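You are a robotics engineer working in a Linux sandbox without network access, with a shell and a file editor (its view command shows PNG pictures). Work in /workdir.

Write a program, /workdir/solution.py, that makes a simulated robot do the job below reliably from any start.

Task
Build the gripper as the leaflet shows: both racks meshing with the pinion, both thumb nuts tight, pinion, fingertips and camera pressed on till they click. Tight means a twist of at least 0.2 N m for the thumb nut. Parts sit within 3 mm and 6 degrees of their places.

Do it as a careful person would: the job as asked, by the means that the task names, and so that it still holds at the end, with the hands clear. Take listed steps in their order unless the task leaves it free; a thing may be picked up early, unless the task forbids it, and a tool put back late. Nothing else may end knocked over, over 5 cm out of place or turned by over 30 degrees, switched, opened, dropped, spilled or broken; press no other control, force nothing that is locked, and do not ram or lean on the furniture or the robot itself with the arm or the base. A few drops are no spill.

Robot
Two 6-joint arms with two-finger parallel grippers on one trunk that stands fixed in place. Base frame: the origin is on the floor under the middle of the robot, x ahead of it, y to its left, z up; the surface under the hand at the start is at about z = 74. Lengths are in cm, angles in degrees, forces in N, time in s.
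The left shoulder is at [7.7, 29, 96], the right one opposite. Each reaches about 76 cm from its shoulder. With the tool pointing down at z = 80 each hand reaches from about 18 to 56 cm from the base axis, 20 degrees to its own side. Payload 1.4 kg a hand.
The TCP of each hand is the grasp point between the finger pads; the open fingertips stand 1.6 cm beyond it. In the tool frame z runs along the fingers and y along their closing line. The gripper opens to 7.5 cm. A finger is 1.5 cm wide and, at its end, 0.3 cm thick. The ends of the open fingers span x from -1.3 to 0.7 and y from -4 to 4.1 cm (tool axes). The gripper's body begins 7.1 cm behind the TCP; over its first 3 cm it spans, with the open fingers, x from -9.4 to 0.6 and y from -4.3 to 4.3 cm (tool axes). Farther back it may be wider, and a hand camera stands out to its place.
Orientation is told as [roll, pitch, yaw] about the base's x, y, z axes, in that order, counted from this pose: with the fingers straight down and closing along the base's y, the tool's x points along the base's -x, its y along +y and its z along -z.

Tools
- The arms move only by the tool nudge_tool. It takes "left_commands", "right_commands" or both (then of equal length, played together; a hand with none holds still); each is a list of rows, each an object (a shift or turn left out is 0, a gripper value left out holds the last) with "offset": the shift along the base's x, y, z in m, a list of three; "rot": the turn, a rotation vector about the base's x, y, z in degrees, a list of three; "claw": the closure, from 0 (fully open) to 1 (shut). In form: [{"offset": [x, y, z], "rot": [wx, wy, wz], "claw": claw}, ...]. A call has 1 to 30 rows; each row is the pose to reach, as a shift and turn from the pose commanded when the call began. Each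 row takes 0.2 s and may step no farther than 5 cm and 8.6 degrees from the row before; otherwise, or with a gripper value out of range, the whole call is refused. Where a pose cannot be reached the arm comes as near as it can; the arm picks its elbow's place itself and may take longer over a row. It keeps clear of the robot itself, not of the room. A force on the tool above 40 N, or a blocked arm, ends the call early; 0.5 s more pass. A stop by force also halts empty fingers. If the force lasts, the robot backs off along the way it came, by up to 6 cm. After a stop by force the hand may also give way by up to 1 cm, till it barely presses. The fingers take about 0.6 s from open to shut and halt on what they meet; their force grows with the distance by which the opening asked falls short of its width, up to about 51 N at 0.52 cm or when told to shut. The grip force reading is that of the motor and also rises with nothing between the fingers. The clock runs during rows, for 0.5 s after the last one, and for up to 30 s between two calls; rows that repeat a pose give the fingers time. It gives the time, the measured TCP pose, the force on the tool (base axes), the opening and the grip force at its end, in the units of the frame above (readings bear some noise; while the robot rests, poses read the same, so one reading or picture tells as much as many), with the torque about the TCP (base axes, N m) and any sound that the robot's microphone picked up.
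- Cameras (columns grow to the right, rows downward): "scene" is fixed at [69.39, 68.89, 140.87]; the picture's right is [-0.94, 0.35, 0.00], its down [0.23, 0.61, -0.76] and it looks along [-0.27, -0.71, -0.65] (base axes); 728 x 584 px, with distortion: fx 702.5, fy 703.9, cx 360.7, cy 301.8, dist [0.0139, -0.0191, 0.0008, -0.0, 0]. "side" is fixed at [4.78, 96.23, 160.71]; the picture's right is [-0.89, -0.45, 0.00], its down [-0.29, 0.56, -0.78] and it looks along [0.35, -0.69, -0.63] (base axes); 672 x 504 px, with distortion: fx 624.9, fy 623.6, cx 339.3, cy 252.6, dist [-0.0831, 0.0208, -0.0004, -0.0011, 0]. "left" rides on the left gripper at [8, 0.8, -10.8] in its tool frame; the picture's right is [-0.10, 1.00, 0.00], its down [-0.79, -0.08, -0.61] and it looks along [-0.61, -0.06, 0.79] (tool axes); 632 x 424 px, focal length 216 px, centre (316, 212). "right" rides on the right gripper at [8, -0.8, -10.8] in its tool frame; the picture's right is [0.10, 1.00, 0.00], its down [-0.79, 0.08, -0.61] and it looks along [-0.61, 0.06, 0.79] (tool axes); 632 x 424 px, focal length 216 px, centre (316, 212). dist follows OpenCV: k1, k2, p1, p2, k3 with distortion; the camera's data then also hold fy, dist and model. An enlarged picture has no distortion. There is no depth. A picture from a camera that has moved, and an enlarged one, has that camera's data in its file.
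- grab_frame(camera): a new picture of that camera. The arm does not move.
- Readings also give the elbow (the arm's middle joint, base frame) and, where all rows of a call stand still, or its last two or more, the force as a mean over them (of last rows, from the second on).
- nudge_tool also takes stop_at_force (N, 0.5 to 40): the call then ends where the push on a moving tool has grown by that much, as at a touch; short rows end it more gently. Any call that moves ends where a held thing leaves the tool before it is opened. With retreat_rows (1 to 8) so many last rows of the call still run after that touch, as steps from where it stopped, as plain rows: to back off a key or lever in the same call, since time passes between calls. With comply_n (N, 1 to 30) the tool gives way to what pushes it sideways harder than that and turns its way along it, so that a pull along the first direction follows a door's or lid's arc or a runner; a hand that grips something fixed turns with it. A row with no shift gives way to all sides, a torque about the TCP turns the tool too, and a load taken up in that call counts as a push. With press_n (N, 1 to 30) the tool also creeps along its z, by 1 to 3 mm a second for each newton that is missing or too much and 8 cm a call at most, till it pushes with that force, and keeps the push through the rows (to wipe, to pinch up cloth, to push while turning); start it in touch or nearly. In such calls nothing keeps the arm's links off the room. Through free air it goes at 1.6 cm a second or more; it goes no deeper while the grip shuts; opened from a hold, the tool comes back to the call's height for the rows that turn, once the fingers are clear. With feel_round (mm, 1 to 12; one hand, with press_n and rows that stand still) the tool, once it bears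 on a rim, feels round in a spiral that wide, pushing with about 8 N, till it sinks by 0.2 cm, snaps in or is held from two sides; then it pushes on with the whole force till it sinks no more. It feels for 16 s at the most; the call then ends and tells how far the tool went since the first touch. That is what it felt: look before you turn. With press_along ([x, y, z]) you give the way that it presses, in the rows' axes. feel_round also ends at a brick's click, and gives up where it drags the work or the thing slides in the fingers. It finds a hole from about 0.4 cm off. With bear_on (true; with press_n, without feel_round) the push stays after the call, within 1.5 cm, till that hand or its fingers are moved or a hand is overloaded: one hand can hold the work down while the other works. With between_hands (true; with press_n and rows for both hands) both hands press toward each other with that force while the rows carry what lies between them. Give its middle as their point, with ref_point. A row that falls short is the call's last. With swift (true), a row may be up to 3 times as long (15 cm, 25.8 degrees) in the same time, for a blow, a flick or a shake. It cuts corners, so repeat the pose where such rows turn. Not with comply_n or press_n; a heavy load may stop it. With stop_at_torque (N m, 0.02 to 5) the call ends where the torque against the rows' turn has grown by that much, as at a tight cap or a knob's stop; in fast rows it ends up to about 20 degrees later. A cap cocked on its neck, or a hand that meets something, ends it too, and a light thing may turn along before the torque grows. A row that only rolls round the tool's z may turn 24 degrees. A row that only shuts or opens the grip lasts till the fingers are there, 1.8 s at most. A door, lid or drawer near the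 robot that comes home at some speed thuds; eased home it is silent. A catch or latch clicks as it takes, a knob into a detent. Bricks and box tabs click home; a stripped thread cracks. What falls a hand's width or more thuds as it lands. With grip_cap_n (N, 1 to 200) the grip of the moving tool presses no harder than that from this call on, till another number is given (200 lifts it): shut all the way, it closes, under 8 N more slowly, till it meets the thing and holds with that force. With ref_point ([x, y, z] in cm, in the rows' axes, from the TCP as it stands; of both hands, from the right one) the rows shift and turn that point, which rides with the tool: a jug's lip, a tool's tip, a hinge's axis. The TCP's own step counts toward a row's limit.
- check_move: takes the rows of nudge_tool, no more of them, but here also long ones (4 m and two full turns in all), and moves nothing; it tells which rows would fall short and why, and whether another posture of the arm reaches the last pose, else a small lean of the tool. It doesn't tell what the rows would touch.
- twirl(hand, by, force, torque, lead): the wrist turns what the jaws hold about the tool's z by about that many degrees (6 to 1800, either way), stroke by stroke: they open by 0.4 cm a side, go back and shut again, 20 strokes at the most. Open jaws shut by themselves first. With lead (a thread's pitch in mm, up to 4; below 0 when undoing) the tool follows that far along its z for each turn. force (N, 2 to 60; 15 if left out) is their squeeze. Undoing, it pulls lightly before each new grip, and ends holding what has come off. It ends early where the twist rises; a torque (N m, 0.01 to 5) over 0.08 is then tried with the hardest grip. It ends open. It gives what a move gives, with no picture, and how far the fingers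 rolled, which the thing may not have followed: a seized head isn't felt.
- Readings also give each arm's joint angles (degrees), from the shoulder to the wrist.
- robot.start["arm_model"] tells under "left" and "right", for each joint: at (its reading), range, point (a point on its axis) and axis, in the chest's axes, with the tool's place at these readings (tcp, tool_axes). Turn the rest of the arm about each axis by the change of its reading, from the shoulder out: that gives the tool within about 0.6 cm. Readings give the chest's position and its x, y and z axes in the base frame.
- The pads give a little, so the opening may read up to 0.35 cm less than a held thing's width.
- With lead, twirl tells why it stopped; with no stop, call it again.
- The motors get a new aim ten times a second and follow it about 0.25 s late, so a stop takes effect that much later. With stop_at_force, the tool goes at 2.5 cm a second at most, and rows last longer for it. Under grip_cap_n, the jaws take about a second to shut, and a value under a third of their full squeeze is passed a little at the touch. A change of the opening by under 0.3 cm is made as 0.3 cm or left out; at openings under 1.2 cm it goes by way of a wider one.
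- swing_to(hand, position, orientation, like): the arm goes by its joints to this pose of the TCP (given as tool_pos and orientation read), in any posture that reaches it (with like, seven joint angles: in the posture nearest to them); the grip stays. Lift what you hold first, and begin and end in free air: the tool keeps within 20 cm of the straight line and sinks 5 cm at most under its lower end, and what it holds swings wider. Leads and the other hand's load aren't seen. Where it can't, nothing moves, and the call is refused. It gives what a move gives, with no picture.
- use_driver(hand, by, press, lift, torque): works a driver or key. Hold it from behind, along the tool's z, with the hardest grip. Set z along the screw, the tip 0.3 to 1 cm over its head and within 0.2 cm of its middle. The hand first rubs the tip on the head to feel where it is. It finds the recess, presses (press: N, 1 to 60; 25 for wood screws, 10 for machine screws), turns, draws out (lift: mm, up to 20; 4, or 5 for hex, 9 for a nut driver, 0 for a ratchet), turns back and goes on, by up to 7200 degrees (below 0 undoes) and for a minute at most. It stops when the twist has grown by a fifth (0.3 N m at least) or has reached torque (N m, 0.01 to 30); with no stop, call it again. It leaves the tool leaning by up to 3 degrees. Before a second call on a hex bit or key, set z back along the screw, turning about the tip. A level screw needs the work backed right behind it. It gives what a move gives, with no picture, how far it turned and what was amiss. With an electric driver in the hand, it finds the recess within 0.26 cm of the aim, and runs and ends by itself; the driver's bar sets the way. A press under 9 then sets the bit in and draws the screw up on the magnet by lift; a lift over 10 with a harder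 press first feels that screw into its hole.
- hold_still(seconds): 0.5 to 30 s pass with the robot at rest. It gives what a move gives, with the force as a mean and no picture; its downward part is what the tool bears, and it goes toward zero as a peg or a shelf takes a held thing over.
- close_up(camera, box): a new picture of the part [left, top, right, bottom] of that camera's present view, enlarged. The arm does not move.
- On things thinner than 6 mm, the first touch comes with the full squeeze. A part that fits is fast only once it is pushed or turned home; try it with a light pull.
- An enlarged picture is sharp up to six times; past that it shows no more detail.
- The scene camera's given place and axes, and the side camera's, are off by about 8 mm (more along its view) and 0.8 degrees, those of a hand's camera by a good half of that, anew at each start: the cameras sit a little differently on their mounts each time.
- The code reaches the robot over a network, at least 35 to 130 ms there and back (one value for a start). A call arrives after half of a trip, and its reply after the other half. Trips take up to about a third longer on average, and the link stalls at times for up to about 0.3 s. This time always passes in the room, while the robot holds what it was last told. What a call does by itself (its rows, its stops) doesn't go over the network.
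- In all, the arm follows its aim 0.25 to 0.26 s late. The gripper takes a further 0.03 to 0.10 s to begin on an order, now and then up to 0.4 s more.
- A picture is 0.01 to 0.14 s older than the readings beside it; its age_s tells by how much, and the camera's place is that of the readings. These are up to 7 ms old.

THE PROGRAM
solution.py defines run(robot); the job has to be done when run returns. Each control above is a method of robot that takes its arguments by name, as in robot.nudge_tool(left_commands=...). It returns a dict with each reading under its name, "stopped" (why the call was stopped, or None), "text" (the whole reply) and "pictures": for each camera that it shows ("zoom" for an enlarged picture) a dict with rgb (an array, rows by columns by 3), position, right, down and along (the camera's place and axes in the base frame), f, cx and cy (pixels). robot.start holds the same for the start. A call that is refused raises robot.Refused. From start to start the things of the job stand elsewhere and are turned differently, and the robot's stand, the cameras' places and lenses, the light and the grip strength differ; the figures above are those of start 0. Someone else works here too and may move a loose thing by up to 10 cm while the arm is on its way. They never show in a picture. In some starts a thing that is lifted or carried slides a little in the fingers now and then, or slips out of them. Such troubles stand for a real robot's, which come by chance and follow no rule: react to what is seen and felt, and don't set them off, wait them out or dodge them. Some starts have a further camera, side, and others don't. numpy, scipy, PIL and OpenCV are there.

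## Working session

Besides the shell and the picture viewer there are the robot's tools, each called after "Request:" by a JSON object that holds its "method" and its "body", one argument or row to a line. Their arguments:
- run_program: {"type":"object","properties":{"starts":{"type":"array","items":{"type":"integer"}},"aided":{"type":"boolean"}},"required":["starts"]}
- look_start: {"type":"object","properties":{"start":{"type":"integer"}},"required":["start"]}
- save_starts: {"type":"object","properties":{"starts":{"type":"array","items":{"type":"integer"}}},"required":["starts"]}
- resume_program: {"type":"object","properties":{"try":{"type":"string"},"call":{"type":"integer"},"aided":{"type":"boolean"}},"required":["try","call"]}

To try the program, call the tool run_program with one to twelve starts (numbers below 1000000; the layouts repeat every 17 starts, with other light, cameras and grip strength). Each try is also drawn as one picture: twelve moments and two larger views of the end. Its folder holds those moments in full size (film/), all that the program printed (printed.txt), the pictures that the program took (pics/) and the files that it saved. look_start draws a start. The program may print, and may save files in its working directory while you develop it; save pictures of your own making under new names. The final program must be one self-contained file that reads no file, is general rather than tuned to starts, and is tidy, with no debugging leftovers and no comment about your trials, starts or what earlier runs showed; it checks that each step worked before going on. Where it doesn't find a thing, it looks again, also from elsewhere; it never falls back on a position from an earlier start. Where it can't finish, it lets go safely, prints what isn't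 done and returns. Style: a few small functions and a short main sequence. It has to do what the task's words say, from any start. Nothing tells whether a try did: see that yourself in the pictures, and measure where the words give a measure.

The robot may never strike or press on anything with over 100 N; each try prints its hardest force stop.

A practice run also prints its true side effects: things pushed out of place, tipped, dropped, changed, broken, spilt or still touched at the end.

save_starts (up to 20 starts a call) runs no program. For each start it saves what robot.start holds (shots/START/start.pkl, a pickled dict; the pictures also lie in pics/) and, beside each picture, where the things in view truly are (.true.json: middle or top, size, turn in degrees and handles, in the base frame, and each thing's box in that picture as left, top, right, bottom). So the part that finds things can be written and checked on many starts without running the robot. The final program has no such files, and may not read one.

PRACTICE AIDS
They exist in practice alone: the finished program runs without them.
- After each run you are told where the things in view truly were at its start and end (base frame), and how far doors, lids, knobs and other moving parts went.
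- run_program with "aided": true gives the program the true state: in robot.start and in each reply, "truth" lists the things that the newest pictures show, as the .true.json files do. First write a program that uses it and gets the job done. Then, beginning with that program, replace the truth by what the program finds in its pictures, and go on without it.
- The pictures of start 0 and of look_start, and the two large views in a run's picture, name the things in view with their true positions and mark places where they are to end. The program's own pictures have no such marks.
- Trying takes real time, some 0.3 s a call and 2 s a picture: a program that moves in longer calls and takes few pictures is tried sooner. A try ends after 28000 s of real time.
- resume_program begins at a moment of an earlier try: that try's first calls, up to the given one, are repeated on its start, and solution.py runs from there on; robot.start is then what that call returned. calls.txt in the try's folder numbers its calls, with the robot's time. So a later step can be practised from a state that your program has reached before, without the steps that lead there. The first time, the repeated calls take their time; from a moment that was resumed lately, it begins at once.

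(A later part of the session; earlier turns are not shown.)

```bash
cd /workdir && ls -la . src dev && wc -l src/*.py dev/*.py
```

```text
.:
total 3732
drwxr-xr-x  8 agent agent    4096 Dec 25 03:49 .
drwxr-xr-x 22 root  root     4096 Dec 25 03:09 ..
-rw-r--r--  1 agent agent     224 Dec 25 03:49 build.py
drwxr-xr-x  3 agent agent    4096 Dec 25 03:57 dev
-rw-r--r--  1 agent agent 3692850 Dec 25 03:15 leaflet.png
-rw-r--r--  1 agent agent   75618 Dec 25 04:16 m.png
drwxr-xr-x  2 agent agent    4096 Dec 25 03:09 pics
drwxr-xr-x 27 agent agent    4096 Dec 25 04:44 runs
drwxr-xr-x 19 agent agent    4096 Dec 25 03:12 shots
-rw-r--r--  1 agent agent     797 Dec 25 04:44 solution.py
drwxr-xr-x  2 agent agent    4096 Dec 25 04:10 src
drwxr-xr-x  3 agent agent    4096 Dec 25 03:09 start0

dev:
total 156
drwxr-xr-x 3 agent agent  4096 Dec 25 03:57 .
drwxr-xr-x 8 agent agent  4096 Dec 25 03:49 ..
drwxr-xr-x 2 agent agent  4096 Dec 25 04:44 __pycache__
-rw-r--r-- 1 agent agent   736 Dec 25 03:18 a1.py
-rw-r--r-- 1 agent agent   683 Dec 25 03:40 a2.py
-rw-r--r-- 1 agent agent   590 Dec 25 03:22 a3.py
-rw-r--r-- 1 agent agent   376 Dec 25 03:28 a4.py
-rw-r--r-- 1 agent agent  1870 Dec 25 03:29 a5.py
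-rw-r--r-- 1 agent agent  1212 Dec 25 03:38 a6.py
-rw-r--r-- 1 agent agent  3290 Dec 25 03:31 bundle.py
-rw-r--r-- 1 agent agent  1163 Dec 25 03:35 cal.py
-rw-r--r-- 1 agent agent  1729 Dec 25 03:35 cal2.py
-rw-r--r-- 1 agent agent  1111 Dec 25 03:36 cal3.py
-rw-r--r-- 1 agent agent  1493 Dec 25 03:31 dims.json
-rw-r--r-- 1 agent agent  8140 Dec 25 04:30 hook.py
-rw-r--r-- 1 agent agent   172 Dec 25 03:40 jaw.json
-rw-r--r-- 1 agent agent  2154 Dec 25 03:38 jawfit.py
-rw-r--r-- 1 agent agent  3837 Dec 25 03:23 kin.py
-rw-r--r-- 1 agent agent 52085 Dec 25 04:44 main.py
-rw-r--r-- 1 agent agent  5308 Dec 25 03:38 models.py
-rw-r--r-- 1 agent agent  1411 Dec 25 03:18 plot.py
-rw-r--r-- 1 agent agent   570 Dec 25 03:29 show.py
-rw-r--r-- 1 agent agent   733 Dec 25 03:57 t_plan.py
-rw-r--r-- 1 agent agent  7926 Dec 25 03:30 vis.py

src:
total 76
drwxr-xr-x 2 agent agent  4096 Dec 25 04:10 .
drwxr-xr-x 8 agent agent  4096 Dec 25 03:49 ..
-rw-r--r-- 1 agent agent 10266 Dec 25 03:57 a_geo.py
-rw-r--r-- 1 agent agent  8344 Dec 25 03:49 b_vis.py
-rw-r--r-- 1 agent agent 12320 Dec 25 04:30 c_arm.py
-rw-r--r-- 1 agent agent  4637 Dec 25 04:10 d_world.py
-rw-r--r-- 1 agent agent  2953 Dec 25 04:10 e_find.py
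-rw-r--r-- 1 agent agent  6965 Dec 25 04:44 f_plan.py
-rw-r--r-- 1 agent agent  6588 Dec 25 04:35 g_job.py
   256 src/a_geo.py
   141 src/b_vis.py
   231 src/c_arm.py
    96 src/d_world.py
    52 src/e_find.py
   133 src/f_plan.py
   139 src/g_job.py
    14 dev/a1.py
    10 dev/a2.py
    12 dev/a3.py
     8 dev/a4.py
    20 dev/a5.py
    14 dev/a6.py
    50 dev/bundle.py
    18 dev/cal.py
    24 dev/cal2.py
    14 dev/cal3.py
   137 dev/hook.py
    30 dev/jawfit.py
    68 dev/kin.py
  1060 dev/main.py
    78 dev/models.py
    20 dev/plot.py
    11 dev/show.py
    11 dev/t_plan.py
   127 dev/vis.py
  2774 total
```

```bash
cd /workdir && cat src/a_geo.py src/b_vis.py
```

```text
"""Builds the gripper of the leaflet from the parts that lie on the table.

The hand cameras fit edge models of the parts, first to find them, then to line the held part up
with its seat. Lengths are in cm and angles in radians; poses are 4 x 4 matrices.
"""
from itertools import product

import cv2
import numpy as np
from scipy.optimize import least_squares
from scipy.spatial import ConvexHull
from scipy.spatial.transform import Rotation

X, Y, Z = np.eye(3)
DEG = np.pi / 180
TABLE = 74.0


class Trouble(Exception):
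    """A step did not work out."""


# ---------------------------------------------------------------- poses

def unit(v):
    return v / (np.linalg.norm(v, axis=-1, keepdims=True) + 1e-12)


def pose(at=(0, 0, 0), turn=(0, 0, 0)):
    """The pose with this position and rotation vector (or rotation matrix)."""
    turn = np.asarray(turn, float)
    T = np.eye(4)
    T[:3, :3] = turn if turn.ndim == 2 else cv2.Rodrigues(turn)[0]
    T[:3, 3] = at
    return T


def spin(degrees, axis=Z):
    return pose(turn=degrees * DEG * axis)


def inv(T):
    return pose(-T[:3, :3].T @ T[:3, 3], T[:3, :3].T)


def apply(T, points):
    return points @ T[:3, :3].T + T[:3, 3]


def rotvec(R):
    return Rotation.from_matrix(R[:3, :3]).as_rotvec()


def change(A, B):
    """Shift and turn from pose A to pose B, in A's axes."""
    D = inv(A) @ B
    return np.r_[D[:3, 3], rotvec(D)]


def error(A, B):
    """Shift and turn from pose A to pose B, in the base axes."""
    return np.r_[B[:3, 3] - A[:3, 3], rotvec(B[:3, :3] @ A[:3, :3].T)]


def raised(T, height):
    return pose(height * Z) @ T


def level(T):
    """The pose turned by the least angle that brings its steepest axis upright."""
    k = np.abs(T[2, :3]).argmax()
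    axis = T[:3, k] * np.sign(T[2, k])
    return pose(T[:3, 3], spin(np.arccos(min(axis[2], 1)) / DEG, unit(np.cross(axis, Z)))[:3, :3] @ T[:3, :3])


def turned(axis, angle, v):
    """Vectors v turned about one axis, each by its own angle."""
    c, s = np.cos(angle)[..., None], np.sin(angle)[..., None]
    return v * c + np.cross(axis, v) * s + axis * (v @ axis)[..., None] * (1 - c)


def angle_about(axis, a, b):
    return np.arctan2(np.cross(a, b) @ axis, (a * b).sum(-1) - (a @ axis) * (b @ axis))


# ---------------------------------------------------------------- shapes of the parts

def rect(x0, x1, y0, y1):
    return np.array([[x0, y0], [x1, y0], [x1, y1], [x0, y1]], float)


def ring(r, n, x=0, y=0):
    a = np.arange(n) * 2 * np.pi / n
    return np.c_[x + r * np.cos(a), y + r * np.sin(a)]


class Shape:
    """A thing as convex solids and as points along its edges.

    A row of `points` holds the centre of the edge's rounding, the edge's direction, the normals of
    its two faces, the rounding's radius, and whether the edge shows only as an outline.
    """

    def __init__(self, step=0.08):
        self.step, self.points, self.solids, self.planes = step, np.zeros((0, 14)), [], []

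    def edge(self, a, b, n1, n2, round_=0, outline=False):
        a, b, n1, n2 = (np.array(v, float) for v in (a, b, n1, n2))
        length = np.linalg.norm(b - a)
        spare = 0 if outline else min(round_ + 0.03, length / 4)
        n = max(1, round((length - 2 * spare) / self.step))
        along = spare + (length - 2 * spare) * (np.arange(n)[:, None] + 0.5) / n
        centres = a + unit(b - a) * along - round_ * (n1 + n2) / (1 + n1 @ n2)
        rest = np.tile(np.r_[unit(b - a), n1, n2, round_, outline], (n, 1))
        self.points = np.vstack([self.points, np.c_[centres, rest]])
        return self

    def rim(self, corners, z, up=1, side=1, round_=0, closed=True):
        """A level polygon of edges; `up` -1 on an underside, `side` -1 round a hole."""
        for a, b in zip(corners if closed else corners[:-1], np.roll(corners, -1, 0)):
            self.edge([*a, z], [*b, z], up * Z, side * unit(np.cross([*(b - a), 0], Z)), round_)
        return self

    def circle(self, r, z, x=0, y=0, up=1, side=1, round_=0):
        n = max(16, round(2 * np.pi * r / self.step))
        out, top = np.c_[ring(1, n), np.zeros(n)], np.tile(up * Z, (n, 1))
        centres = [x, y, z] + out * r - round_ * (top + side * out)
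        rows = np.c_[centres, np.cross(Z, out), top, side * out, np.full(n, round_), np.zeros(n)]
        self.points = np.vstack([self.points, rows])
        return self

    def uprights(self, corners, z0, z1, round_=0, outline=False):
        normals = unit(np.cross(np.c_[np.roll(corners, -1, 0) - corners, np.zeros(len(corners))], Z))
        for p, n1, n2 in zip(corners, np.roll(normals, 1, 0), normals):
            self.edge([*p, z0], [*p, z1], n1, n2, round_, outline)
        return self

    def prism(self, corners, z0, z1):
        return self.hull([[*p, z] for z in (z0, z1) for p in corners])

    def box(self, x0, x1, y0, y1, z0, z1, round_=0, foot=False):
        corners = rect(x0, x1, y0, y1)
        self.rim(corners, z1, round_=round_).uprights(corners, z0, z1, round_).prism(corners, z0, z1)
        return self.rim(corners, z0, -1, round_=round_) if foot else self

    def rod(self, r, z0, z1, x=0):
        return self.uprights(rect(x - r, x + r, -r, r), z0, z1, r, True).prism(ring(r, 12, x), z0, z1)

    def hull(self, vertices):
        self.solids.append(np.array(vertices, float))
        self.planes.append(np.unique(ConvexHull(vertices).equations.round(5), axis=0))
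        self.vertices = np.vstack(self.solids)
        self.middle = (self.vertices.min(0) + self.vertices.max(0)) / 2
        self.radius = np.linalg.norm(self.vertices - self.middle, axis=1).max()
        return self

    def distance(self, points):
        """Roughly how far outside the shape these points lie."""
        return np.min([(points @ planes[:, :3].T + planes[:, 3]).max(-1) for planes in self.planes], 0)


def body_shape():
    s = Shape(0.12).box(-6.6, 6.6, -2.9, 2.9, 0, 3.14)
    s.rim(rect(-1.06, 3.06, -1.05, 1.05), 3.14, side=-1).rim(rect(-3.65, 4.42, -2.41, -1.34), 3.14, side=-1)
    s.rim(np.array([[3.65, 2.41], [-4.42, 2.41], [-4.42, 1.34], [3.2, 1.34]]), 3.14, side=-1, closed=False)
    for x in (-5.2, 5.2):
        s.rod(0.295, 3.14, 7.4, x).circle(0.2, 7.5, x)
    return s.box(-1.39, 1.39, -4.8, -2.8, 0, 1.72).box(-0.59, 0.59, -4.2, -3.66, 1.72, 2.82, 0.03)


def servo_shape():
    s = Shape().box(-1, 3, -1, 1, 0, 3.75, 0.06, True).box(-1.7, 3.7, -0.9, 0.9, 2.8, 3.05, 0.03, True)
    for x, y in product((-1.4, 3.41), (-0.5, 0.5)):
        s.circle(0.205, 3.05, x, y)
    return s.rod(0.66, 3.75, 3.9).circle(0.66, 3.9).rod(0.29, 3.9, 4.33).circle(0.22, 4.4)


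def pinion_shape():
    s = Shape(0.06)
    for k, side in product(range(16), (1, -1)):
        flank = np.array([[1.02, -0.158 * side, 0], [1.35, -0.054 * side, 0]])[::side]
        s.rim(apply(spin(22.5 * k), flank)[:, :2], 1.0, closed=False)
    return s.prism(ring(1.35, 16), 0, 1.0).rod(0.38, 1.0, 1.7).circle(0.285, 1.79)


def bearing_shape():
    s = Shape(0.06).rod(1.1, 0.04, 0.64).circle(1.1, 0.64).circle(1.1, 0.04, up=-1)
    return s.circle(0.922, 0.68).circle(0.568, 0.68)


def rack_shape():
    s = Shape().box(-3.2, 3.2, -0.486, 0.486, 0, 2.69, 0.04, True)
    s.box(1.22, 2.36, -0.405, 0.405, 2.6, 4.81, 0.06)
    for x, side in product(-3.007 + 0.4712 * np.arange(11), (1, -1)):
        s.rim(np.array([[x + 0.16 * side, 0.486], [x + 0.042 * side, 0.83]])[::side], 2.69, closed=False)
    return s.prism(rect(-3.15, 1.85, 0.4, 0.8), 1.83, 2.69)


def spacer_shape():
    s = Shape(0.05).rod(0.7, 0, 2.3).circle(0.7, 2.3, round_=0.03).circle(0.7, 0, up=-1, round_=0.03)
    return s.circle(0.33, 2.24, side=-1).circle(0.33, 0.06, up=-1, side=-1)


def cover_shape():
    s = Shape(0.12).box(-6.6, 6.6, -2.9, 2.9, 0, 0.65, foot=True).circle(1.18, 0.65, side=-1)
    for k in (1, -1):
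        s.circle(0.36, 0.65, k * 5.2, side=-1).rim(k * rect(-3.85, -0.55, 1.37, 2.35), 0.65, side=-1)
    return s


def nut_shape():
    s = Shape(0.06).rod(1.25, 0.49, 1.2).circle(1.25, 1.2).circle(1.25, 0.49, up=-1)
    return s.circle(1.15, 1.3).circle(0.32, 1.3, side=-1).prism(ring(0.8, 12), 0, 1.3)


def finger_shape():
    s = Shape().box(-0.95, 0.95, -0.75, 2.76, 0, 1.6, 0.02, True)
    s.rim(rect(-0.635, 0.635, -0.435, 0.435), 1.6, side=-1)
    return s.box(-0.645, 0.645, 0.99, 2.76, 1.5, 3.97, 0.06).box(-0.4, 0.4, 1.085, 2.66, 3.9, 6.0, 0.06)


def tip_shape():
    s = Shape(0.05).box(-0.74, 0.74, -1.14, 1.14, 0, 2.05, foot=True)
    s.rim(rect(-0.44, 0.44, -0.84, 0.84), 0, -1, -1)
    return s.box(-0.74, 0.74, -1.13, 1.13, 1.9, 2.5, 0.15)


def camera_shape():
    s = Shape(0.06).box(-1.1, 1.1, -0.8, 0.8, 0, 2.6, 0.02, True)
    s.rim(rect(-0.633, 0.633, -0.33, 0.33), 0, -1, -1)
    return s.rod(0.59, 2.6, 3.18).circle(0.59, 3.22, round_=0.04)


def jaws_shape(gap):
    """The robot's two fingers in the tool frame."""
    s = Shape(0.1)
    for k in (1, -1):
        def line(xs, thickness=(0, 0, 0)):
            return [np.array([x, k * (gap / 2 + t), z]) for x, t, z in zip(xs, thickness, (1.53, -1.19, -4.3))]
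        front, back = line((0.61, 0.66, 0.66)), line((-0.59, -2.57, -4.33))
        outer = line((0.66, 0.64, 0.64), (0.26, 0.76, 2.03))
        for i in (0, 1):
            s.edge(*back[i:i + 2], -k * Y, [-0.8, 0, 0.6]).edge(*front[i:i + 2], -k * Y, X, outline=True)
            s.edge(*outer[i:i + 2], X, unit(np.array([-0.1, k, 0.4])))
            s.hull(front[i:i + 2] + outer[i:i + 2] + back[i:i + 2] + [back[i] + k * 0.25 * Y, back[i + 1] + k * 0.5 * Y])
        s.edge(front[0], back[0], -k * Y, Z).edge(front[0], outer[0], X, Z)
        s.prism(rect(-9.4, 0.7, *sorted((k * gap / 2, k * (gap / 2 + 2.6)))), -7.1, -4.3)
    return s.prism(rect(-9.4, 1.0, -6, 6), -10, -6.4)


SHAPES = dict(body=body_shape(), servo=servo_shape(), pinion=pinion_shape(), bearing=bearing_shape(),
              rack=rack_shape(), spacer=spacer_shape(), cover=cover_shape(), nut=nut_shape(),
              finger=finger_shape(), tip=tip_shape(), camera=camera_shape())
STANDS = dict(bearing=(1.2, Shape().rod(1.7, -1.2, -0.75).rod(0.6, -0.75, 0).rod(0.35, 0, 0.5)),
              cover=(1.4, Shape().box(-5.4, 5.4, -3.6, 3.6, -1.4, -0.9).box(-4, -2.8, -3.5, 3.5, -0.9, 0)
                     .box(2.8, 4, -3.5, 3.5, -0.9, 0)))
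# ---------------------------------------------------------------- fitting shapes to pictures

class Picture:
    """A camera's picture, with the camera's pose in the base frame."""

    def __init__(self, data, camera=None):
        self.rgb = data["rgb"]
        self.f, self.centre = data["f"], np.array([data["cx"], data["cy"]]) - 0.5
        self.size = np.array(self.rgb.shape[1::-1])
        axes = Rotation.from_matrix(np.array([data["right"], data["down"], data["along"]]).T)
        self.camera = pose(data["position"], axes.as_matrix()) if camera is None else camera
        self.smooth = cv2.GaussianBlur(self.rgb.astype(np.float32), (0, 0), 0.8)
        self.blockers, self.maps = [], {}

    def pixels(self, points):
        local = apply(inv(self.camera), points)
        return local[..., :2] / np.maximum(local[..., 2:], 0.1) * self.f + self.centre

    def on_plane(self, uv, z):
        """Where the rays through these pixels meet the level plane at height z."""
        uv = np.asarray(uv, float)
        rays = np.concatenate([(uv - self.centre) / self.f, np.ones_like(uv[..., :1])], -1) @ self.camera[:3, :3].T
        return self.camera[:3, 3] + rays * (z - self.camera[2, 3]) / np.minimum(rays[..., 2:], -1e-3)

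    def hides(self, points, blockers):
        """Which points lie behind one of the (shape, pose, margin) blockers."""
        hidden = np.zeros(len(points), bool)
        for shape, T, margin in blockers:
            start = apply(inv(T), points)
            ray = apply(inv(T), self.camera[:3, 3]) - start
            for planes in shape.planes:
                rate = planes[:, :3] @ ray.T
                t = (margin - planes[:, 3:] - planes[:, :3] @ start.T) / np.where(rate == 0, 1e-9, rate)
                hidden |= np.where(rate < 0, t, 0).max(0) < np.where(rate >= 0, t, 1).min(0)
        return hidden

    def edges(self, shape, T, blockers=(), every=1):
        """The shape's edge points that are in sight: in the base frame, as pixels, and their normals there."""
        E = shape.points[::every]
        centre, along, n1, n2 = E[:, :3], E[:, 3:6], E[:, 6:9], E[:, 9:12]
        view = unit(apply(inv(T), self.camera[:3, 3]) - centre)
        front1, front2 = (n1 * view).sum(1) > 0, (n2 * view).sum(1) > 0
        grazing = unit(np.cross(along, view))
        grazing *= np.sign((grazing * (n1 + n2)).sum(1))[:, None]
        points = apply(T, centre + E[:, 12:13] * np.where((front1 ^ front2)[:, None], grazing, unit(n1 + n2)))
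        uv = self.pixels(points)
        seen = ((front1 ^ front2) | (front1 & front2 & (E[:, 13] == 0))) & ((uv > 3) & (uv < self.size - 4)).all(1)
        seen[seen] = ~self.hides(points[seen], [(shape, T, -0.025), *self.blockers, *blockers])
        points, uv = points[seen], uv[seen]
        d = unit(self.pixels(points + 0.01 * along[seen] @ T[:3, :3].T) - uv)
        return points, uv, np.c_[d[:, 1], -d[:, 0]]

    def steps(self, uv, normals, reach):
        """How far along each normal the likeliest colour step lies, and how much it counts."""
        s = np.arange(-int(reach) - 3, int(reach) + 4.0)
        grid = uv[:, None] + s[:, None] * normals[:, None]
        across = np.c_[-normals[:, 1], normals[:, 0]][:, None]
        profile = sum(cv2.remap(self.smooth, (grid + k * across).astype(np.float32), None, cv2.INTER_LINEAR,
                                borderMode=cv2.BORDER_REPLICATE) for k in (-1.5, 0, 1.5)) / 3
        slope = np.linalg.norm(profile[:, 2:] - profile[:, :-2], axis=2) / 2
        slope *= np.sqrt(130 / (profile[:, 1:-1].mean((1, 2))[:, None] + 30))
        s, a, b, c = s[2:-2], slope[:, :-2], slope[:, 1:-1], slope[:, 2:]
        merit = np.where((b >= a) & (b > c) & (b > 1.5), b / (b + 6), 0) * np.exp(-0.5 * (s / (0.6 * reach)) ** 2)
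        best = np.arange(len(uv)), merit.argmax(1)
        a, b, c = a[best], b[best], c[best]
        fraction = np.clip(0.5 * (a - c) / np.minimum(a - 2 * b + c, -1e-6), -0.5, 0.5)
        return s[best[1]] + fraction, np.where(merit[best] > 0, b / (b + 6), 0)

    def fit(self, shapes, T, spread, reaches=(12, 8, 5, 3, 2, 2), blockers=(), prior=None, axes=None):
        """Refines the pose T of a rigid group of (shape, pose in the group); gives it with a score from 0 to 1.

        `spread` tells how far it may shift and turn from the prior, along the group's or the given axes.
        """
        prior = T if prior is None else prior
        frame = np.kron(np.eye(2), np.eye(3) if axes is None else axes[:3, :3].T @ T[:3, :3])
        stiffness = frame.T @ np.diag(1 / np.square(spread)) @ frame
        for reach in reaches:
            placed = [(shape, T @ at, 0.02) for shape, at in shapes]
            found = [self.edges(shape, at, [*blockers, *placed[:i], *placed[i + 1:]], 1 + (reach > 6))
                     for i, (shape, at, _) in enumerate(placed)]
            points, uv, normals = (np.vstack(column) for column in zip(*found))
            if len(points) < 12:
                return T, 0.0
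            offset, weight = self.steps(uv, normals, reach)
            local = apply(inv(self.camera), points)
            g = normals * self.f / local[:, 2:]
            g = np.c_[g, -(g * local[:, :2]).sum(1) / local[:, 2]] @ self.camera[:3, :3].T @ T[:3, :3]
            J, x = np.c_[g, np.cross(apply(inv(T), points), g)], np.zeros(6)
            for width in (reach, 0.6 * reach, 0.4 * reach):
                w = weight / (1 + ((offset - J @ x) / width) ** 2) ** 2 / (1 + 0.3 * reach) ** 2
                x = np.linalg.solve(J.T @ (J * w[:, None]) + stiffness, J.T @ (w * offset) + stiffness @ change(T, prior))
            T = T @ pose(x[:3], x[3:])
        return T, float(np.mean(weight * (np.abs(offset - J @ x) < 1.3)))

    def edge_maps(self, scale):
        """How strongly the shrunken picture shows an edge, for each of twelve directions."""
        if scale not in self.maps:
            small = cv2.resize(self.smooth, None, fx=1 / scale, fy=1 / scale, interpolation=cv2.INTER_AREA)
            small = cv2.GaussianBlur(small, (0, 0), 0.6)
            gain = np.sqrt(130 / (small.mean(2, keepdims=True) + 30))
            gx, gy = (cv2.Sobel(small, -1, k, 1 - k, scale=1 / 8) * gain for k in (1, 0))
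            maps = []
            for c, s in ring(1, 24)[:12]:
                g = np.linalg.norm(gx * c + gy * s, axis=2) - 1.5 * np.linalg.norm(gy * c - gx * s, axis=2)
                maps.append(cv2.GaussianBlur((g.clip(0) / (g.clip(0) + 6)).astype(np.float32), (0, 0), 0.8))
            self.maps[scale] = np.array(maps)
        return self.maps[scale]

    def slide(self, shapes, T, reach, blockers=(), level_=False):
        """Shifts the group across the view (or along the table) by up to `reach` to where its edges match best."""
        placed = [(shape, T @ at, 0.02) for shape, at in shapes]
        found = [self.edges(shape, at, [*blockers, *placed[:i], *placed[i + 1:]], 2)
                 for i, (shape, at, _) in enumerate(placed)]
        points, uv, normals = (np.vstack(column) for column in zip(*found))
        if len(points) < 8:
            return T, 0.0
        depth = apply(inv(self.camera), points)[:, 2].mean()
        scale = int(np.clip(np.ptp(uv, axis=0).max() / 45, 2, 6))
        r = int(reach * self.f / depth / scale) + 1
        maps = np.pad(self.edge_maps(scale), ((0, 0), (r + 1, r + 1), (r + 1, r + 1)))
        k = np.round(np.arctan2(normals[:, 1], normals[:, 0]) * 12 / np.pi).astype(int) % 12
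        u, v = np.round((uv + 0.5) / scale + 0.5).astype(int).T
        match = np.lib.stride_tricks.sliding_window_view(maps, (2 * r + 1, 2 * r + 1), (1, 2))[k, v, u].mean(0)
        moved = (np.array(np.unravel_index(match.argmax(), match.shape))[::-1] - r) * scale
        middle = points.mean(0)
        if level_:
            shift = self.on_plane(self.pixels(middle) + moved, middle[2]) - middle
        else:
            shift = self.camera[:3, :2] @ moved * depth / self.f
        return pose(shift) @ T, float(match.max())

    def silhouette(self, shape, T):
        mask = np.zeros(self.size[::-1], np.uint8)
        for solid in shape.solids:
            outline = cv2.convexHull(self.pixels(apply(T, solid)).clip(-5000, 5000).round().astype(np.int32))
            cv2.fillConvexPoly(mask, outline, 1)
        return mask > 0


def alone(name):
    return [(SHAPES[name], np.eye(4))]
```

```bash
cd /workdir && cat src/c_arm.py src/d_world.py
```

```text
# ---------------------------------------------------------------- the arms

JOINTS = [0, 1, 3, 4, 5, 6]
DOWN = spin(180, Y)
FRICTION = np.array([0.3, 1.2, 0.7, 0.6, 0.72, 0.65]) * DEG
LEAST_STEP = np.array([0.25, 0.65, 0.35, 0.45, 0.22, 0.3]) * DEG
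KICK, KICK_YIELD = np.array([0.5, 2.8, 1.2, 1.05, 0.7, 0.7]) * DEG, np.array([0.35, 0.5, 0.35, 0.4, 0.33, 0.33])
STIFFNESS = np.array([80, 80, 80, 40, 10, 10]) * 100.0
OPEN = 7.5


def tool_pose(at, yaw=0, lean=0):
    """Fingers down at this point; the hand then leans toward its camera's side by `lean` degrees."""
    return pose(at) @ spin(yaw) @ spin(-lean, Y) @ DOWN


class Arm:
    """One arm with its hand and camera. Joint angles are the motors' readings; poses are true ones."""

    def __init__(self, robot, side):
        self.robot, self.side = robot, side
        model, chest = robot.start["arm_model"][side], np.round(robot.start["chest position"], 1)
        self.home, self.limits = np.radians(model["at"])[JOINTS], np.radians(model["range"])[JOINTS]
        self.pivots, self.axes = np.array(model["point"])[JOINTS] + chest, unit(np.array(model["axis"])[JOINTS])
        self.home_tool = pose(model["tcp"] + chest, Rotation.from_matrix(np.array(model["tool_axes"]).T).as_matrix())
        self.bias, self.sounds = np.zeros(6), ""
        self.read(robot.start)
        self.lens = Picture(robot.start["pictures"][side])
        self.mount = inv(self.chain(self.q)[0]) @ self.lens.camera
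        self.aim, self.opening = self.chain(self.q)[0], OPEN

    def chain(self, q):
        """The tool's pose and its Jacobian for these angles of the links."""
        T, axes, pivots = np.eye(4), [], []
        for axis, pivot, angle in zip(self.axes, self.pivots, q - self.home):
            axes.append(T[:3, :3] @ axis)
            pivots.append(apply(T, pivot))
            R = cv2.Rodrigues(axis * angle)[0]
            T = T @ pose(pivot - R @ pivot, R)
        T = T @ self.home_tool
        return T, np.c_[np.cross(axes, T[:3, 3] - pivots), axes].T

    def tool(self, q=None):
        return self.chain((self.q if q is None else q) + self.bias)[0]

    def jacobian(self):
        return self.chain(self.q + self.bias)[1]

    def angles(self, T):
        """Joint angles for a stack of tool poses, in closed form; nan where the arm is too short."""
        (a0, n, _, _, a4, a5), (p0, p1, p2, p3, p4, p5) = self.axes, self.pivots
        wrist0 = p4 + a4 * ((p5 - p4) @ a4)
        R = T[..., :3, :3] @ self.home_tool[:3, :3].T
        wrist = R @ (wrist0 - self.home_tool[:3, 3]) + T[..., :3, 3]
        d0 = angle_about(a0, wrist0 - p0, wrist - p0)
        roll_axis = turned(a0, -d0, R @ a5)
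        yaw_axis = unit(np.cross(n, roll_axis)) * np.sign(np.cross(n, a5) @ a4)
        pitch = angle_about(n, a4, yaw_axis)
        d4 = angle_about(a4, a5, turned(n, -pitch, roll_axis))
        d5 = -angle_about(a5, a4, (turned(a0, d0, yaw_axis)[..., None, :] @ R)[..., 0, :])
        reach = p0 + turned(a0, -d0, wrist - p0) - turned(n, pitch, wrist0 - p3) - p1
        upper, fore = p2 - p1, p3 - p2
        cosine = ((reach ** 2).sum(-1) - upper @ upper - fore @ fore) / 2 / np.sqrt((upper @ upper) * (fore @ fore))
        d2 = np.arccos(np.where(np.abs(cosine) < 1, cosine, np.nan)) - angle_about(n, upper, fore)
        d1 = angle_about(n, upper + turned(n, d2, fore), reach)
        q = self.home + np.stack([d0, d1, d2, pitch - d1 - d2, d4, d5], -1) - self.bias
        return (q + np.pi) % (2 * np.pi) - np.pi

    def room(self, q):
        """The least angle that the joints have left before their ends, in degrees."""
        low = np.maximum(self.limits[:, 0], np.array([-90, -90, 20, -90, 15, -180]) * DEG)
        return np.nan_to_num(np.minimum(q - low, self.limits[:, 1] - q).min(-1) / DEG, nan=-99)

    def solve(self, T):
        q = self.angles(T)
        if self.room(q) < -3:
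            raise Trouble(f"the {self.side} arm cannot reach")
        F, J = self.chain(q + self.bias)
        return (q + np.linalg.solve(J, error(F, T))).clip(*(self.limits + [0.3 * DEG, -0.3 * DEG]).T)

    def read(self, reply):
        """Takes the readings over; the tool's pose makes the coarsely given joint angles finer."""
        q = np.radians(reply[self.side + "_joint angles"])[JOINTS]
        turn = Rotation.from_euler("xyz", reply[self.side + "_orientation"], degrees=True).as_matrix()
        self.reading = pose(reply[self.side + "_tool_pos"], turn) @ DOWN
        F, J = self.chain(q)
        weights = np.array([0.1, 0.1, 0.1, 1, 1, 1])
        self.q = q + np.linalg.lstsq(np.vstack([J * weights[:, None], np.eye(6)]),
                                     np.r_[error(F, self.reading) * weights, np.zeros(6)], rcond=None)[0]
        self.gap, self.reply = reply[self.side + "_finger_gap"], reply
        self.sounds += str(reply.get("heard", ""))

    def rows(self, path, pace=1.0):
        """The motors' aims along a path of joint angles, with as many in between as the step limits ask."""
        aims, last = [], self.aim
        for q in path:
            step = error(last, self.chain(q)[0])
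            n = int(max(np.linalg.norm(step[:3]) / 4.5, np.linalg.norm(step[3:]) / (8 * DEG)) / pace) + 1
            aims += [pose(last[:3, 3] + step[:3] * k / n, pose(turn=step[3:] * k / n)[:3, :3] @ last[:3, :3])
                     for k in range(1, n + 1)]
            last = aims[-1]
        return aims

    def commands(self, aims):
        steps = [error(self.aim, aim) for aim in aims]
        return {self.side + "_commands": [dict(offset=(s[:3] / 100).tolist(), rot=(s[3:] / DEG).tolist(),
                                               claw=float(np.clip(1 - self.opening / OPEN, 0, 1))) for s in steps]}

    def play(self, path, pace=1.0, **options):
        aims = self.rows(path, pace)
        for k in range(0, len(aims), 30):
            reply = self.robot.nudge_tool(**self.commands(aims[k:k + 30]), **options)
            self.aim = aims[k:k + 30][-1]
            self.read(reply)
            if reply["stopped"] or "out of reach" in reply["text"]:
                self.anchor()
                raise Trouble(f"the {self.side} arm was stopped: {reply['stopped'] or 'out of reach'}")

    def rest(self):
        """Takes the strain off the joints."""
        self.play([self.q])

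    def anchor(self):
        """Makes the motors' aim known again, in free air."""
        angles = Rotation.from_matrix((self.reading @ DOWN)[:3, :3]).as_euler("xyz", degrees=True)
        self.aim = self.reading
        self.read(self.robot.swing_to(hand=self.side, position=self.aim[:3, 3].tolist(), orientation=angles.tolist()))

    def open_to(self, gap, **options):
        self.opening = min(gap, OPEN)
        self.play([self.q] * 2, **options)

    def follow(self, path, pace=1.0):
        """Goes along a path of joint angles, leading each joint by the lag that its friction causes."""
        path = np.array([self.q, *path])
        moves = np.diff(path, axis=0)
        total = np.abs(moves).sum(0)
        lead = FRICTION * np.clip(moves / (np.abs(moves).max(0) * 0.15 + 1e-9), -1, 1) * np.clip(total / (0.3 * DEG), 0, 1)
        self.play([path[0] + lead[0], *(path[1:] + lead), path[-1] + lead[-1], path[-1]], pace)

    def line(self, T, step=1.5):
        """Moves the tool straight to T."""
        start = self.tool()
        way = error(start, T)
        n = int(max(np.linalg.norm(way[:3]) / step, np.linalg.norm(way[3:]) / (6 * DEG))) + 1
        self.follow([self.solve(pose(start[:3, 3] + way[:3] * k / n, pose(turn=way[3:] * k / n)[:3, :3] @ start[:3, :3]))
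                     for k in range(1, n + 1)])

    def settle(self, T, tolerance=(0.15, 0.15, 0.12)):
        """Works off what friction has left of the way to T, with the outer joints alone as it gets less."""
        for tries in range(5):
            miss = error(self.tool(), T)
            if np.all(np.abs(miss[:3]) < tolerance) and np.linalg.norm(miss[3:]) < 1.5 * DEG:
                return
            weights = np.array([1, 1, 1, 8, 8, 8])
            J, free = self.jacobian() * weights[:, None], np.ones(6, bool)
            while free.any():
                step = np.zeros(6)
                step[free] = np.linalg.lstsq(J[:, free], miss * weights, rcond=None)[0]
                share = np.where(free, np.abs(step) / LEAST_STEP, 9)
                if share.min() > 0.75:
                    break
                free[share.argmin()] = False
            step = np.sign(step) * np.maximum(np.abs(step), LEAST_STEP) * free
            self.play([self.q + step + np.sign(step) * FRICTION] * 3 + [self.q + step])

    def pulse(self, step):
        """Turns joints by less than their friction lets them follow, with one short kick."""
        kick = np.sign(step) * (KICK + np.abs(step) / KICK_YIELD)
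        self.play([self.q + np.where(np.abs(step) > 0.03 * DEG, kick, 0), self.q + step])

    def miss(self, part, target, round_):
        """What the shoulder (joint 1) and the wrist's joints lack to bring the held part to the target."""
        at = self.tool() @ part
        J = self.jacobian()
        J[:3] += np.cross(J[3:].T, at[:3, 3] - self.tool()[:3, 3]).T
        rows, joints = ([0, 1, 2], [1, 3, 4]) if round_ else ([0, 1, 2, 5], [1, 3, 4, 5])
        step = np.zeros(6)
        step[joints] = np.linalg.solve(J[np.ix_(rows, joints)], error(at, target)[rows])
        return step, error(at, target) - J[:, 1] * step[1]

    def trim(self, part, target, round_, tolerance=0.035):
        """Sets the wrist so that the shoulder alone will bring the held part to the target."""
        for tries in range(12):
            step, miss = self.miss(part, target, round_)
            if np.abs(miss[:2]).max() < tolerance + 0.003 * tries and (round_ or abs(miss[5]) < 0.35 * DEG):
                break
            step[1] = 0
            self.pulse(step.clip(-0.8 * DEG, 0.8 * DEG))
        return tries

    def dip(self, depth):
        """Lowers the tool (or raises it) with the shoulder alone, so that the other joints stay stuck."""
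        step = np.eye(6)[1] * -depth / self.jacobian()[2, 1]
        lead = np.sign(step) * FRICTION * 1.15
        self.play([self.q + lead + step * s for s in (0, 0.4, 0.7, 1, 1)] + [self.q + step])

    def press(self, point, force):
        """Pushes straight down on a point with this force, by loading each joint with its share; then lets up."""
        J = self.jacobian()
        load = -force * (J[2] + np.cross(J[3:].T, point - self.tool()[:3, 3])[:, 2]) / STIFFNESS
        load += FRICTION * np.clip(load / FRICTION, -1, 1) * [0, 1, 0.5, 0, 0, 0]
        self.play([self.q + load * s for s in (0.25, 0.5, 0.75, 1, 1, 1)])
        log("press", force, self.reply[self.side + "_wrist_force"], self.sounds)
        self.rest()

    def look(self, points=None, margin=0.5):
        """A picture of the hand camera: the whole view, or enlarged round these points."""
        self.lens.camera = self.tool() @ self.mount
        if points is None:
            data = self.robot.grab_frame(camera=self.side)["pictures"][self.side]
        else:
            uv, size = self.lens.pixels(points), self.lens.size
            depth = max(apply(inv(self.lens.camera), points)[:, 2].mean(), 5)
            half = size / 2 * np.clip(((np.ptp(uv, axis=0) + 2 * margin * self.lens.f / depth) / size).max(), 1 / 6, 0.99)
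            middle = ((uv.min(0) + uv.max(0)) / 2).clip(half, size - half)
            box = np.r_[middle - half, middle + half].round().astype(int).tolist()
            data = self.robot.close_up(camera=self.side, box=box)["pictures"]["zoom"]
        picture = Picture(data, self.lens.camera)
        picture.blockers = [(jaws_shape(self.gap), self.tool(), 0.04)]
        return picture

    def find_mount(self):
        """Finds from its view of the open fingers how the camera sits on the hand."""
        picture = self.look(apply(self.tool(), np.array([[0, -5.5, 1.5], [0, 5.5, 1.5], [0, -5.5, -3.5], [0, 5.5, -3.5]])), 1)
        picture.blockers, jaws = [], [(jaws_shape(self.gap), np.eye(4))]
        T = picture.slide(jaws, self.tool(), 1.3)[0]
        T, score = picture.fit(jaws, T, [0.5] * 3 + [0.007] * 3, (16, 12, 8, 5, 3, 2, 2), prior=self.tool())
        if score > 0.5:
            self.mount = inv(T) @ picture.camera
        return score > 0.5
# ---------------------------------------------------------------- what stands on the table

# The board that carries the arms, with the room that the robot keeps from it.
PLANK = Shape().prism(rect(-15, 17.6, -53, 53), 81.7, 93.3)


def hand_points(gap):
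    """Points on the hand, its camera and its wrist in the tool frame, and the room that each needs."""
    points = []
    for z in (1.55, 1.0, 0.4, -0.3, -1.2, -2.2, -3.2, -4.3, -5.6, -7.1):
        back = np.interp(z, (-5.6, -4.3, -1.2, 1.55), (-9.4, -4.33, -2.57, -0.6))
        thick = np.interp(z, (-5.6, -4.3, -1.2, 1.55), (2.6, 2.0, 0.76, 0.28))
        for x, k in product(np.linspace(back, 0.66, int((0.66 - back) / (0.75 - 0.1 * z)) + 2), (1, -1)):
            points += [(x, k * (gap / 2 + t), z) for t in (0, thick)]
    points += product(np.linspace(-9.4, 0.6, 8), np.linspace(-4.6, 4.6, 7), (-7.1,))
    points += [(-4.4 + x, y, z) for z in range(-9, -25, -2) for x, y in ring(4.8, 14)]
    down, along = np.array([-0.79, 0, -0.61]), np.array([-0.61, 0, 0.79])
    points += [[8, y, -10.8] + a * down + b * along for y, a, b in product((-2, -0.7, 0.7, 2), (-1.2, 0, 1.2), (0, -2.3))]
    points += [(x, 0, -12) for x in range(1, 8)]
    points = np.array(points)
    return points, np.clip(0.07 * (1.55 - points[:, 2]), 0, 0.6)


OPEN_HAND = hand_points(OPEN)[0]


def off_plank(T, margin=0.0):
    return PLANK.distance(apply(T, OPEN_HAND)).min() > margin


class Thing:
    """A part or a stand, with its pose in the base frame."""

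    def __init__(self, name, T, shape=None):
        self.name, self.T, self.shape = name, T, shape or SHAPES[name]

    @property
    def middle(self):
        return apply(self.T, self.shape.middle)


class Table:
    """The loose parts, the body with the parts built in so far, and whatever else is in the way."""

    def __init__(self):
        self.loose, self.built = [], [("body", np.eye(4))]
        self.stands = []
        self.body = None
        self.heights = np.zeros((100, 160), np.float32)

    def things(self, but=None):
        built = [Thing(name, self.body @ at) for name, at in self.built] if self.body is not None else []
        return [thing for thing in self.loose + self.stands + built if thing is not but]

    def assembly(self):
        return [(SHAPES[name], at) for name, at in self.built]

    def cell(self, points):
        return tuple(np.clip(np.round(points[..., k] + 80 * k).astype(int), 0, self.heights.shape[k] - 1) for k in (0, 1))

    def clearance(self, points, room, things):
        """How much more than the room they need the points keep from the table and from these things."""
        least = (points[:, 2] - room - TABLE - self.heights[self.cell(points)]).min() + 0.1
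        for thing in things:
            near = np.linalg.norm(points - thing.middle, axis=1) < thing.shape.radius + 3
            if near.any():
                least = min(least, (thing.shape.distance(apply(inv(thing.T), points[near])) - room[near]).min())
        return least

    def travel(self, arm, T, load=None):
        """Takes the hand to pose T, in an arc just high enough to clear all things. `load` is in the tool frame."""
        points, room = hand_points(arm.gap)
        if load is not None:
            extra = apply(load.T, load.shape.points[::6, :3])
            points, room = np.vstack([points, extra]), np.r_[room, np.zeros(len(extra))]
        things, goal = self.things(), arm.solve(T)
        needed = min(2.0, *(self.clearance(apply(end, points), room, things) - 0.3 for end in (arm.tool(), T)))
        up = np.sign(arm.jacobian()[2, 1]) * np.eye(6)[1]
        for lift in np.array([0, 3, 6, 10, 14, 19, 25]) * DEG:
            corners = np.array([arm.q, arm.q + lift * up, goal + lift * up, goal])
            corners[:, 1] = corners[:, 1].clip(*arm.limits[1] + [DEG, -DEG])
            path = [a + (b - a) * s for a, b in zip(corners, corners[1:]) if np.any(a != b)
                    for s in np.linspace(0, 1, int((np.abs(b - a) * [1.5, 1.5, 1, 1, 1, 0.6]).max() / (4.5 * DEG)) + 2)[1:]]
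            tools = [arm.tool(q) for q in path]
            if all(self.clearance(apply(at, points), room, things) > needed and off_plank(at, -0.5) for at in tools):
                break
        arm.follow(path)


def make_way(table, arms, worker):
    """Sends every arm but the worker to its own side, clear of the work."""
    for arm in arms:
        side = 1 if arm.side == "left" else -1
        away = tool_pose([20, side * 54, TABLE + 24], side * 60, 10)
        if arm is not worker and np.linalg.norm(arm.tool()[:3, 3] - away[:3, 3]) > 8:
            table.travel(arm, away)
```

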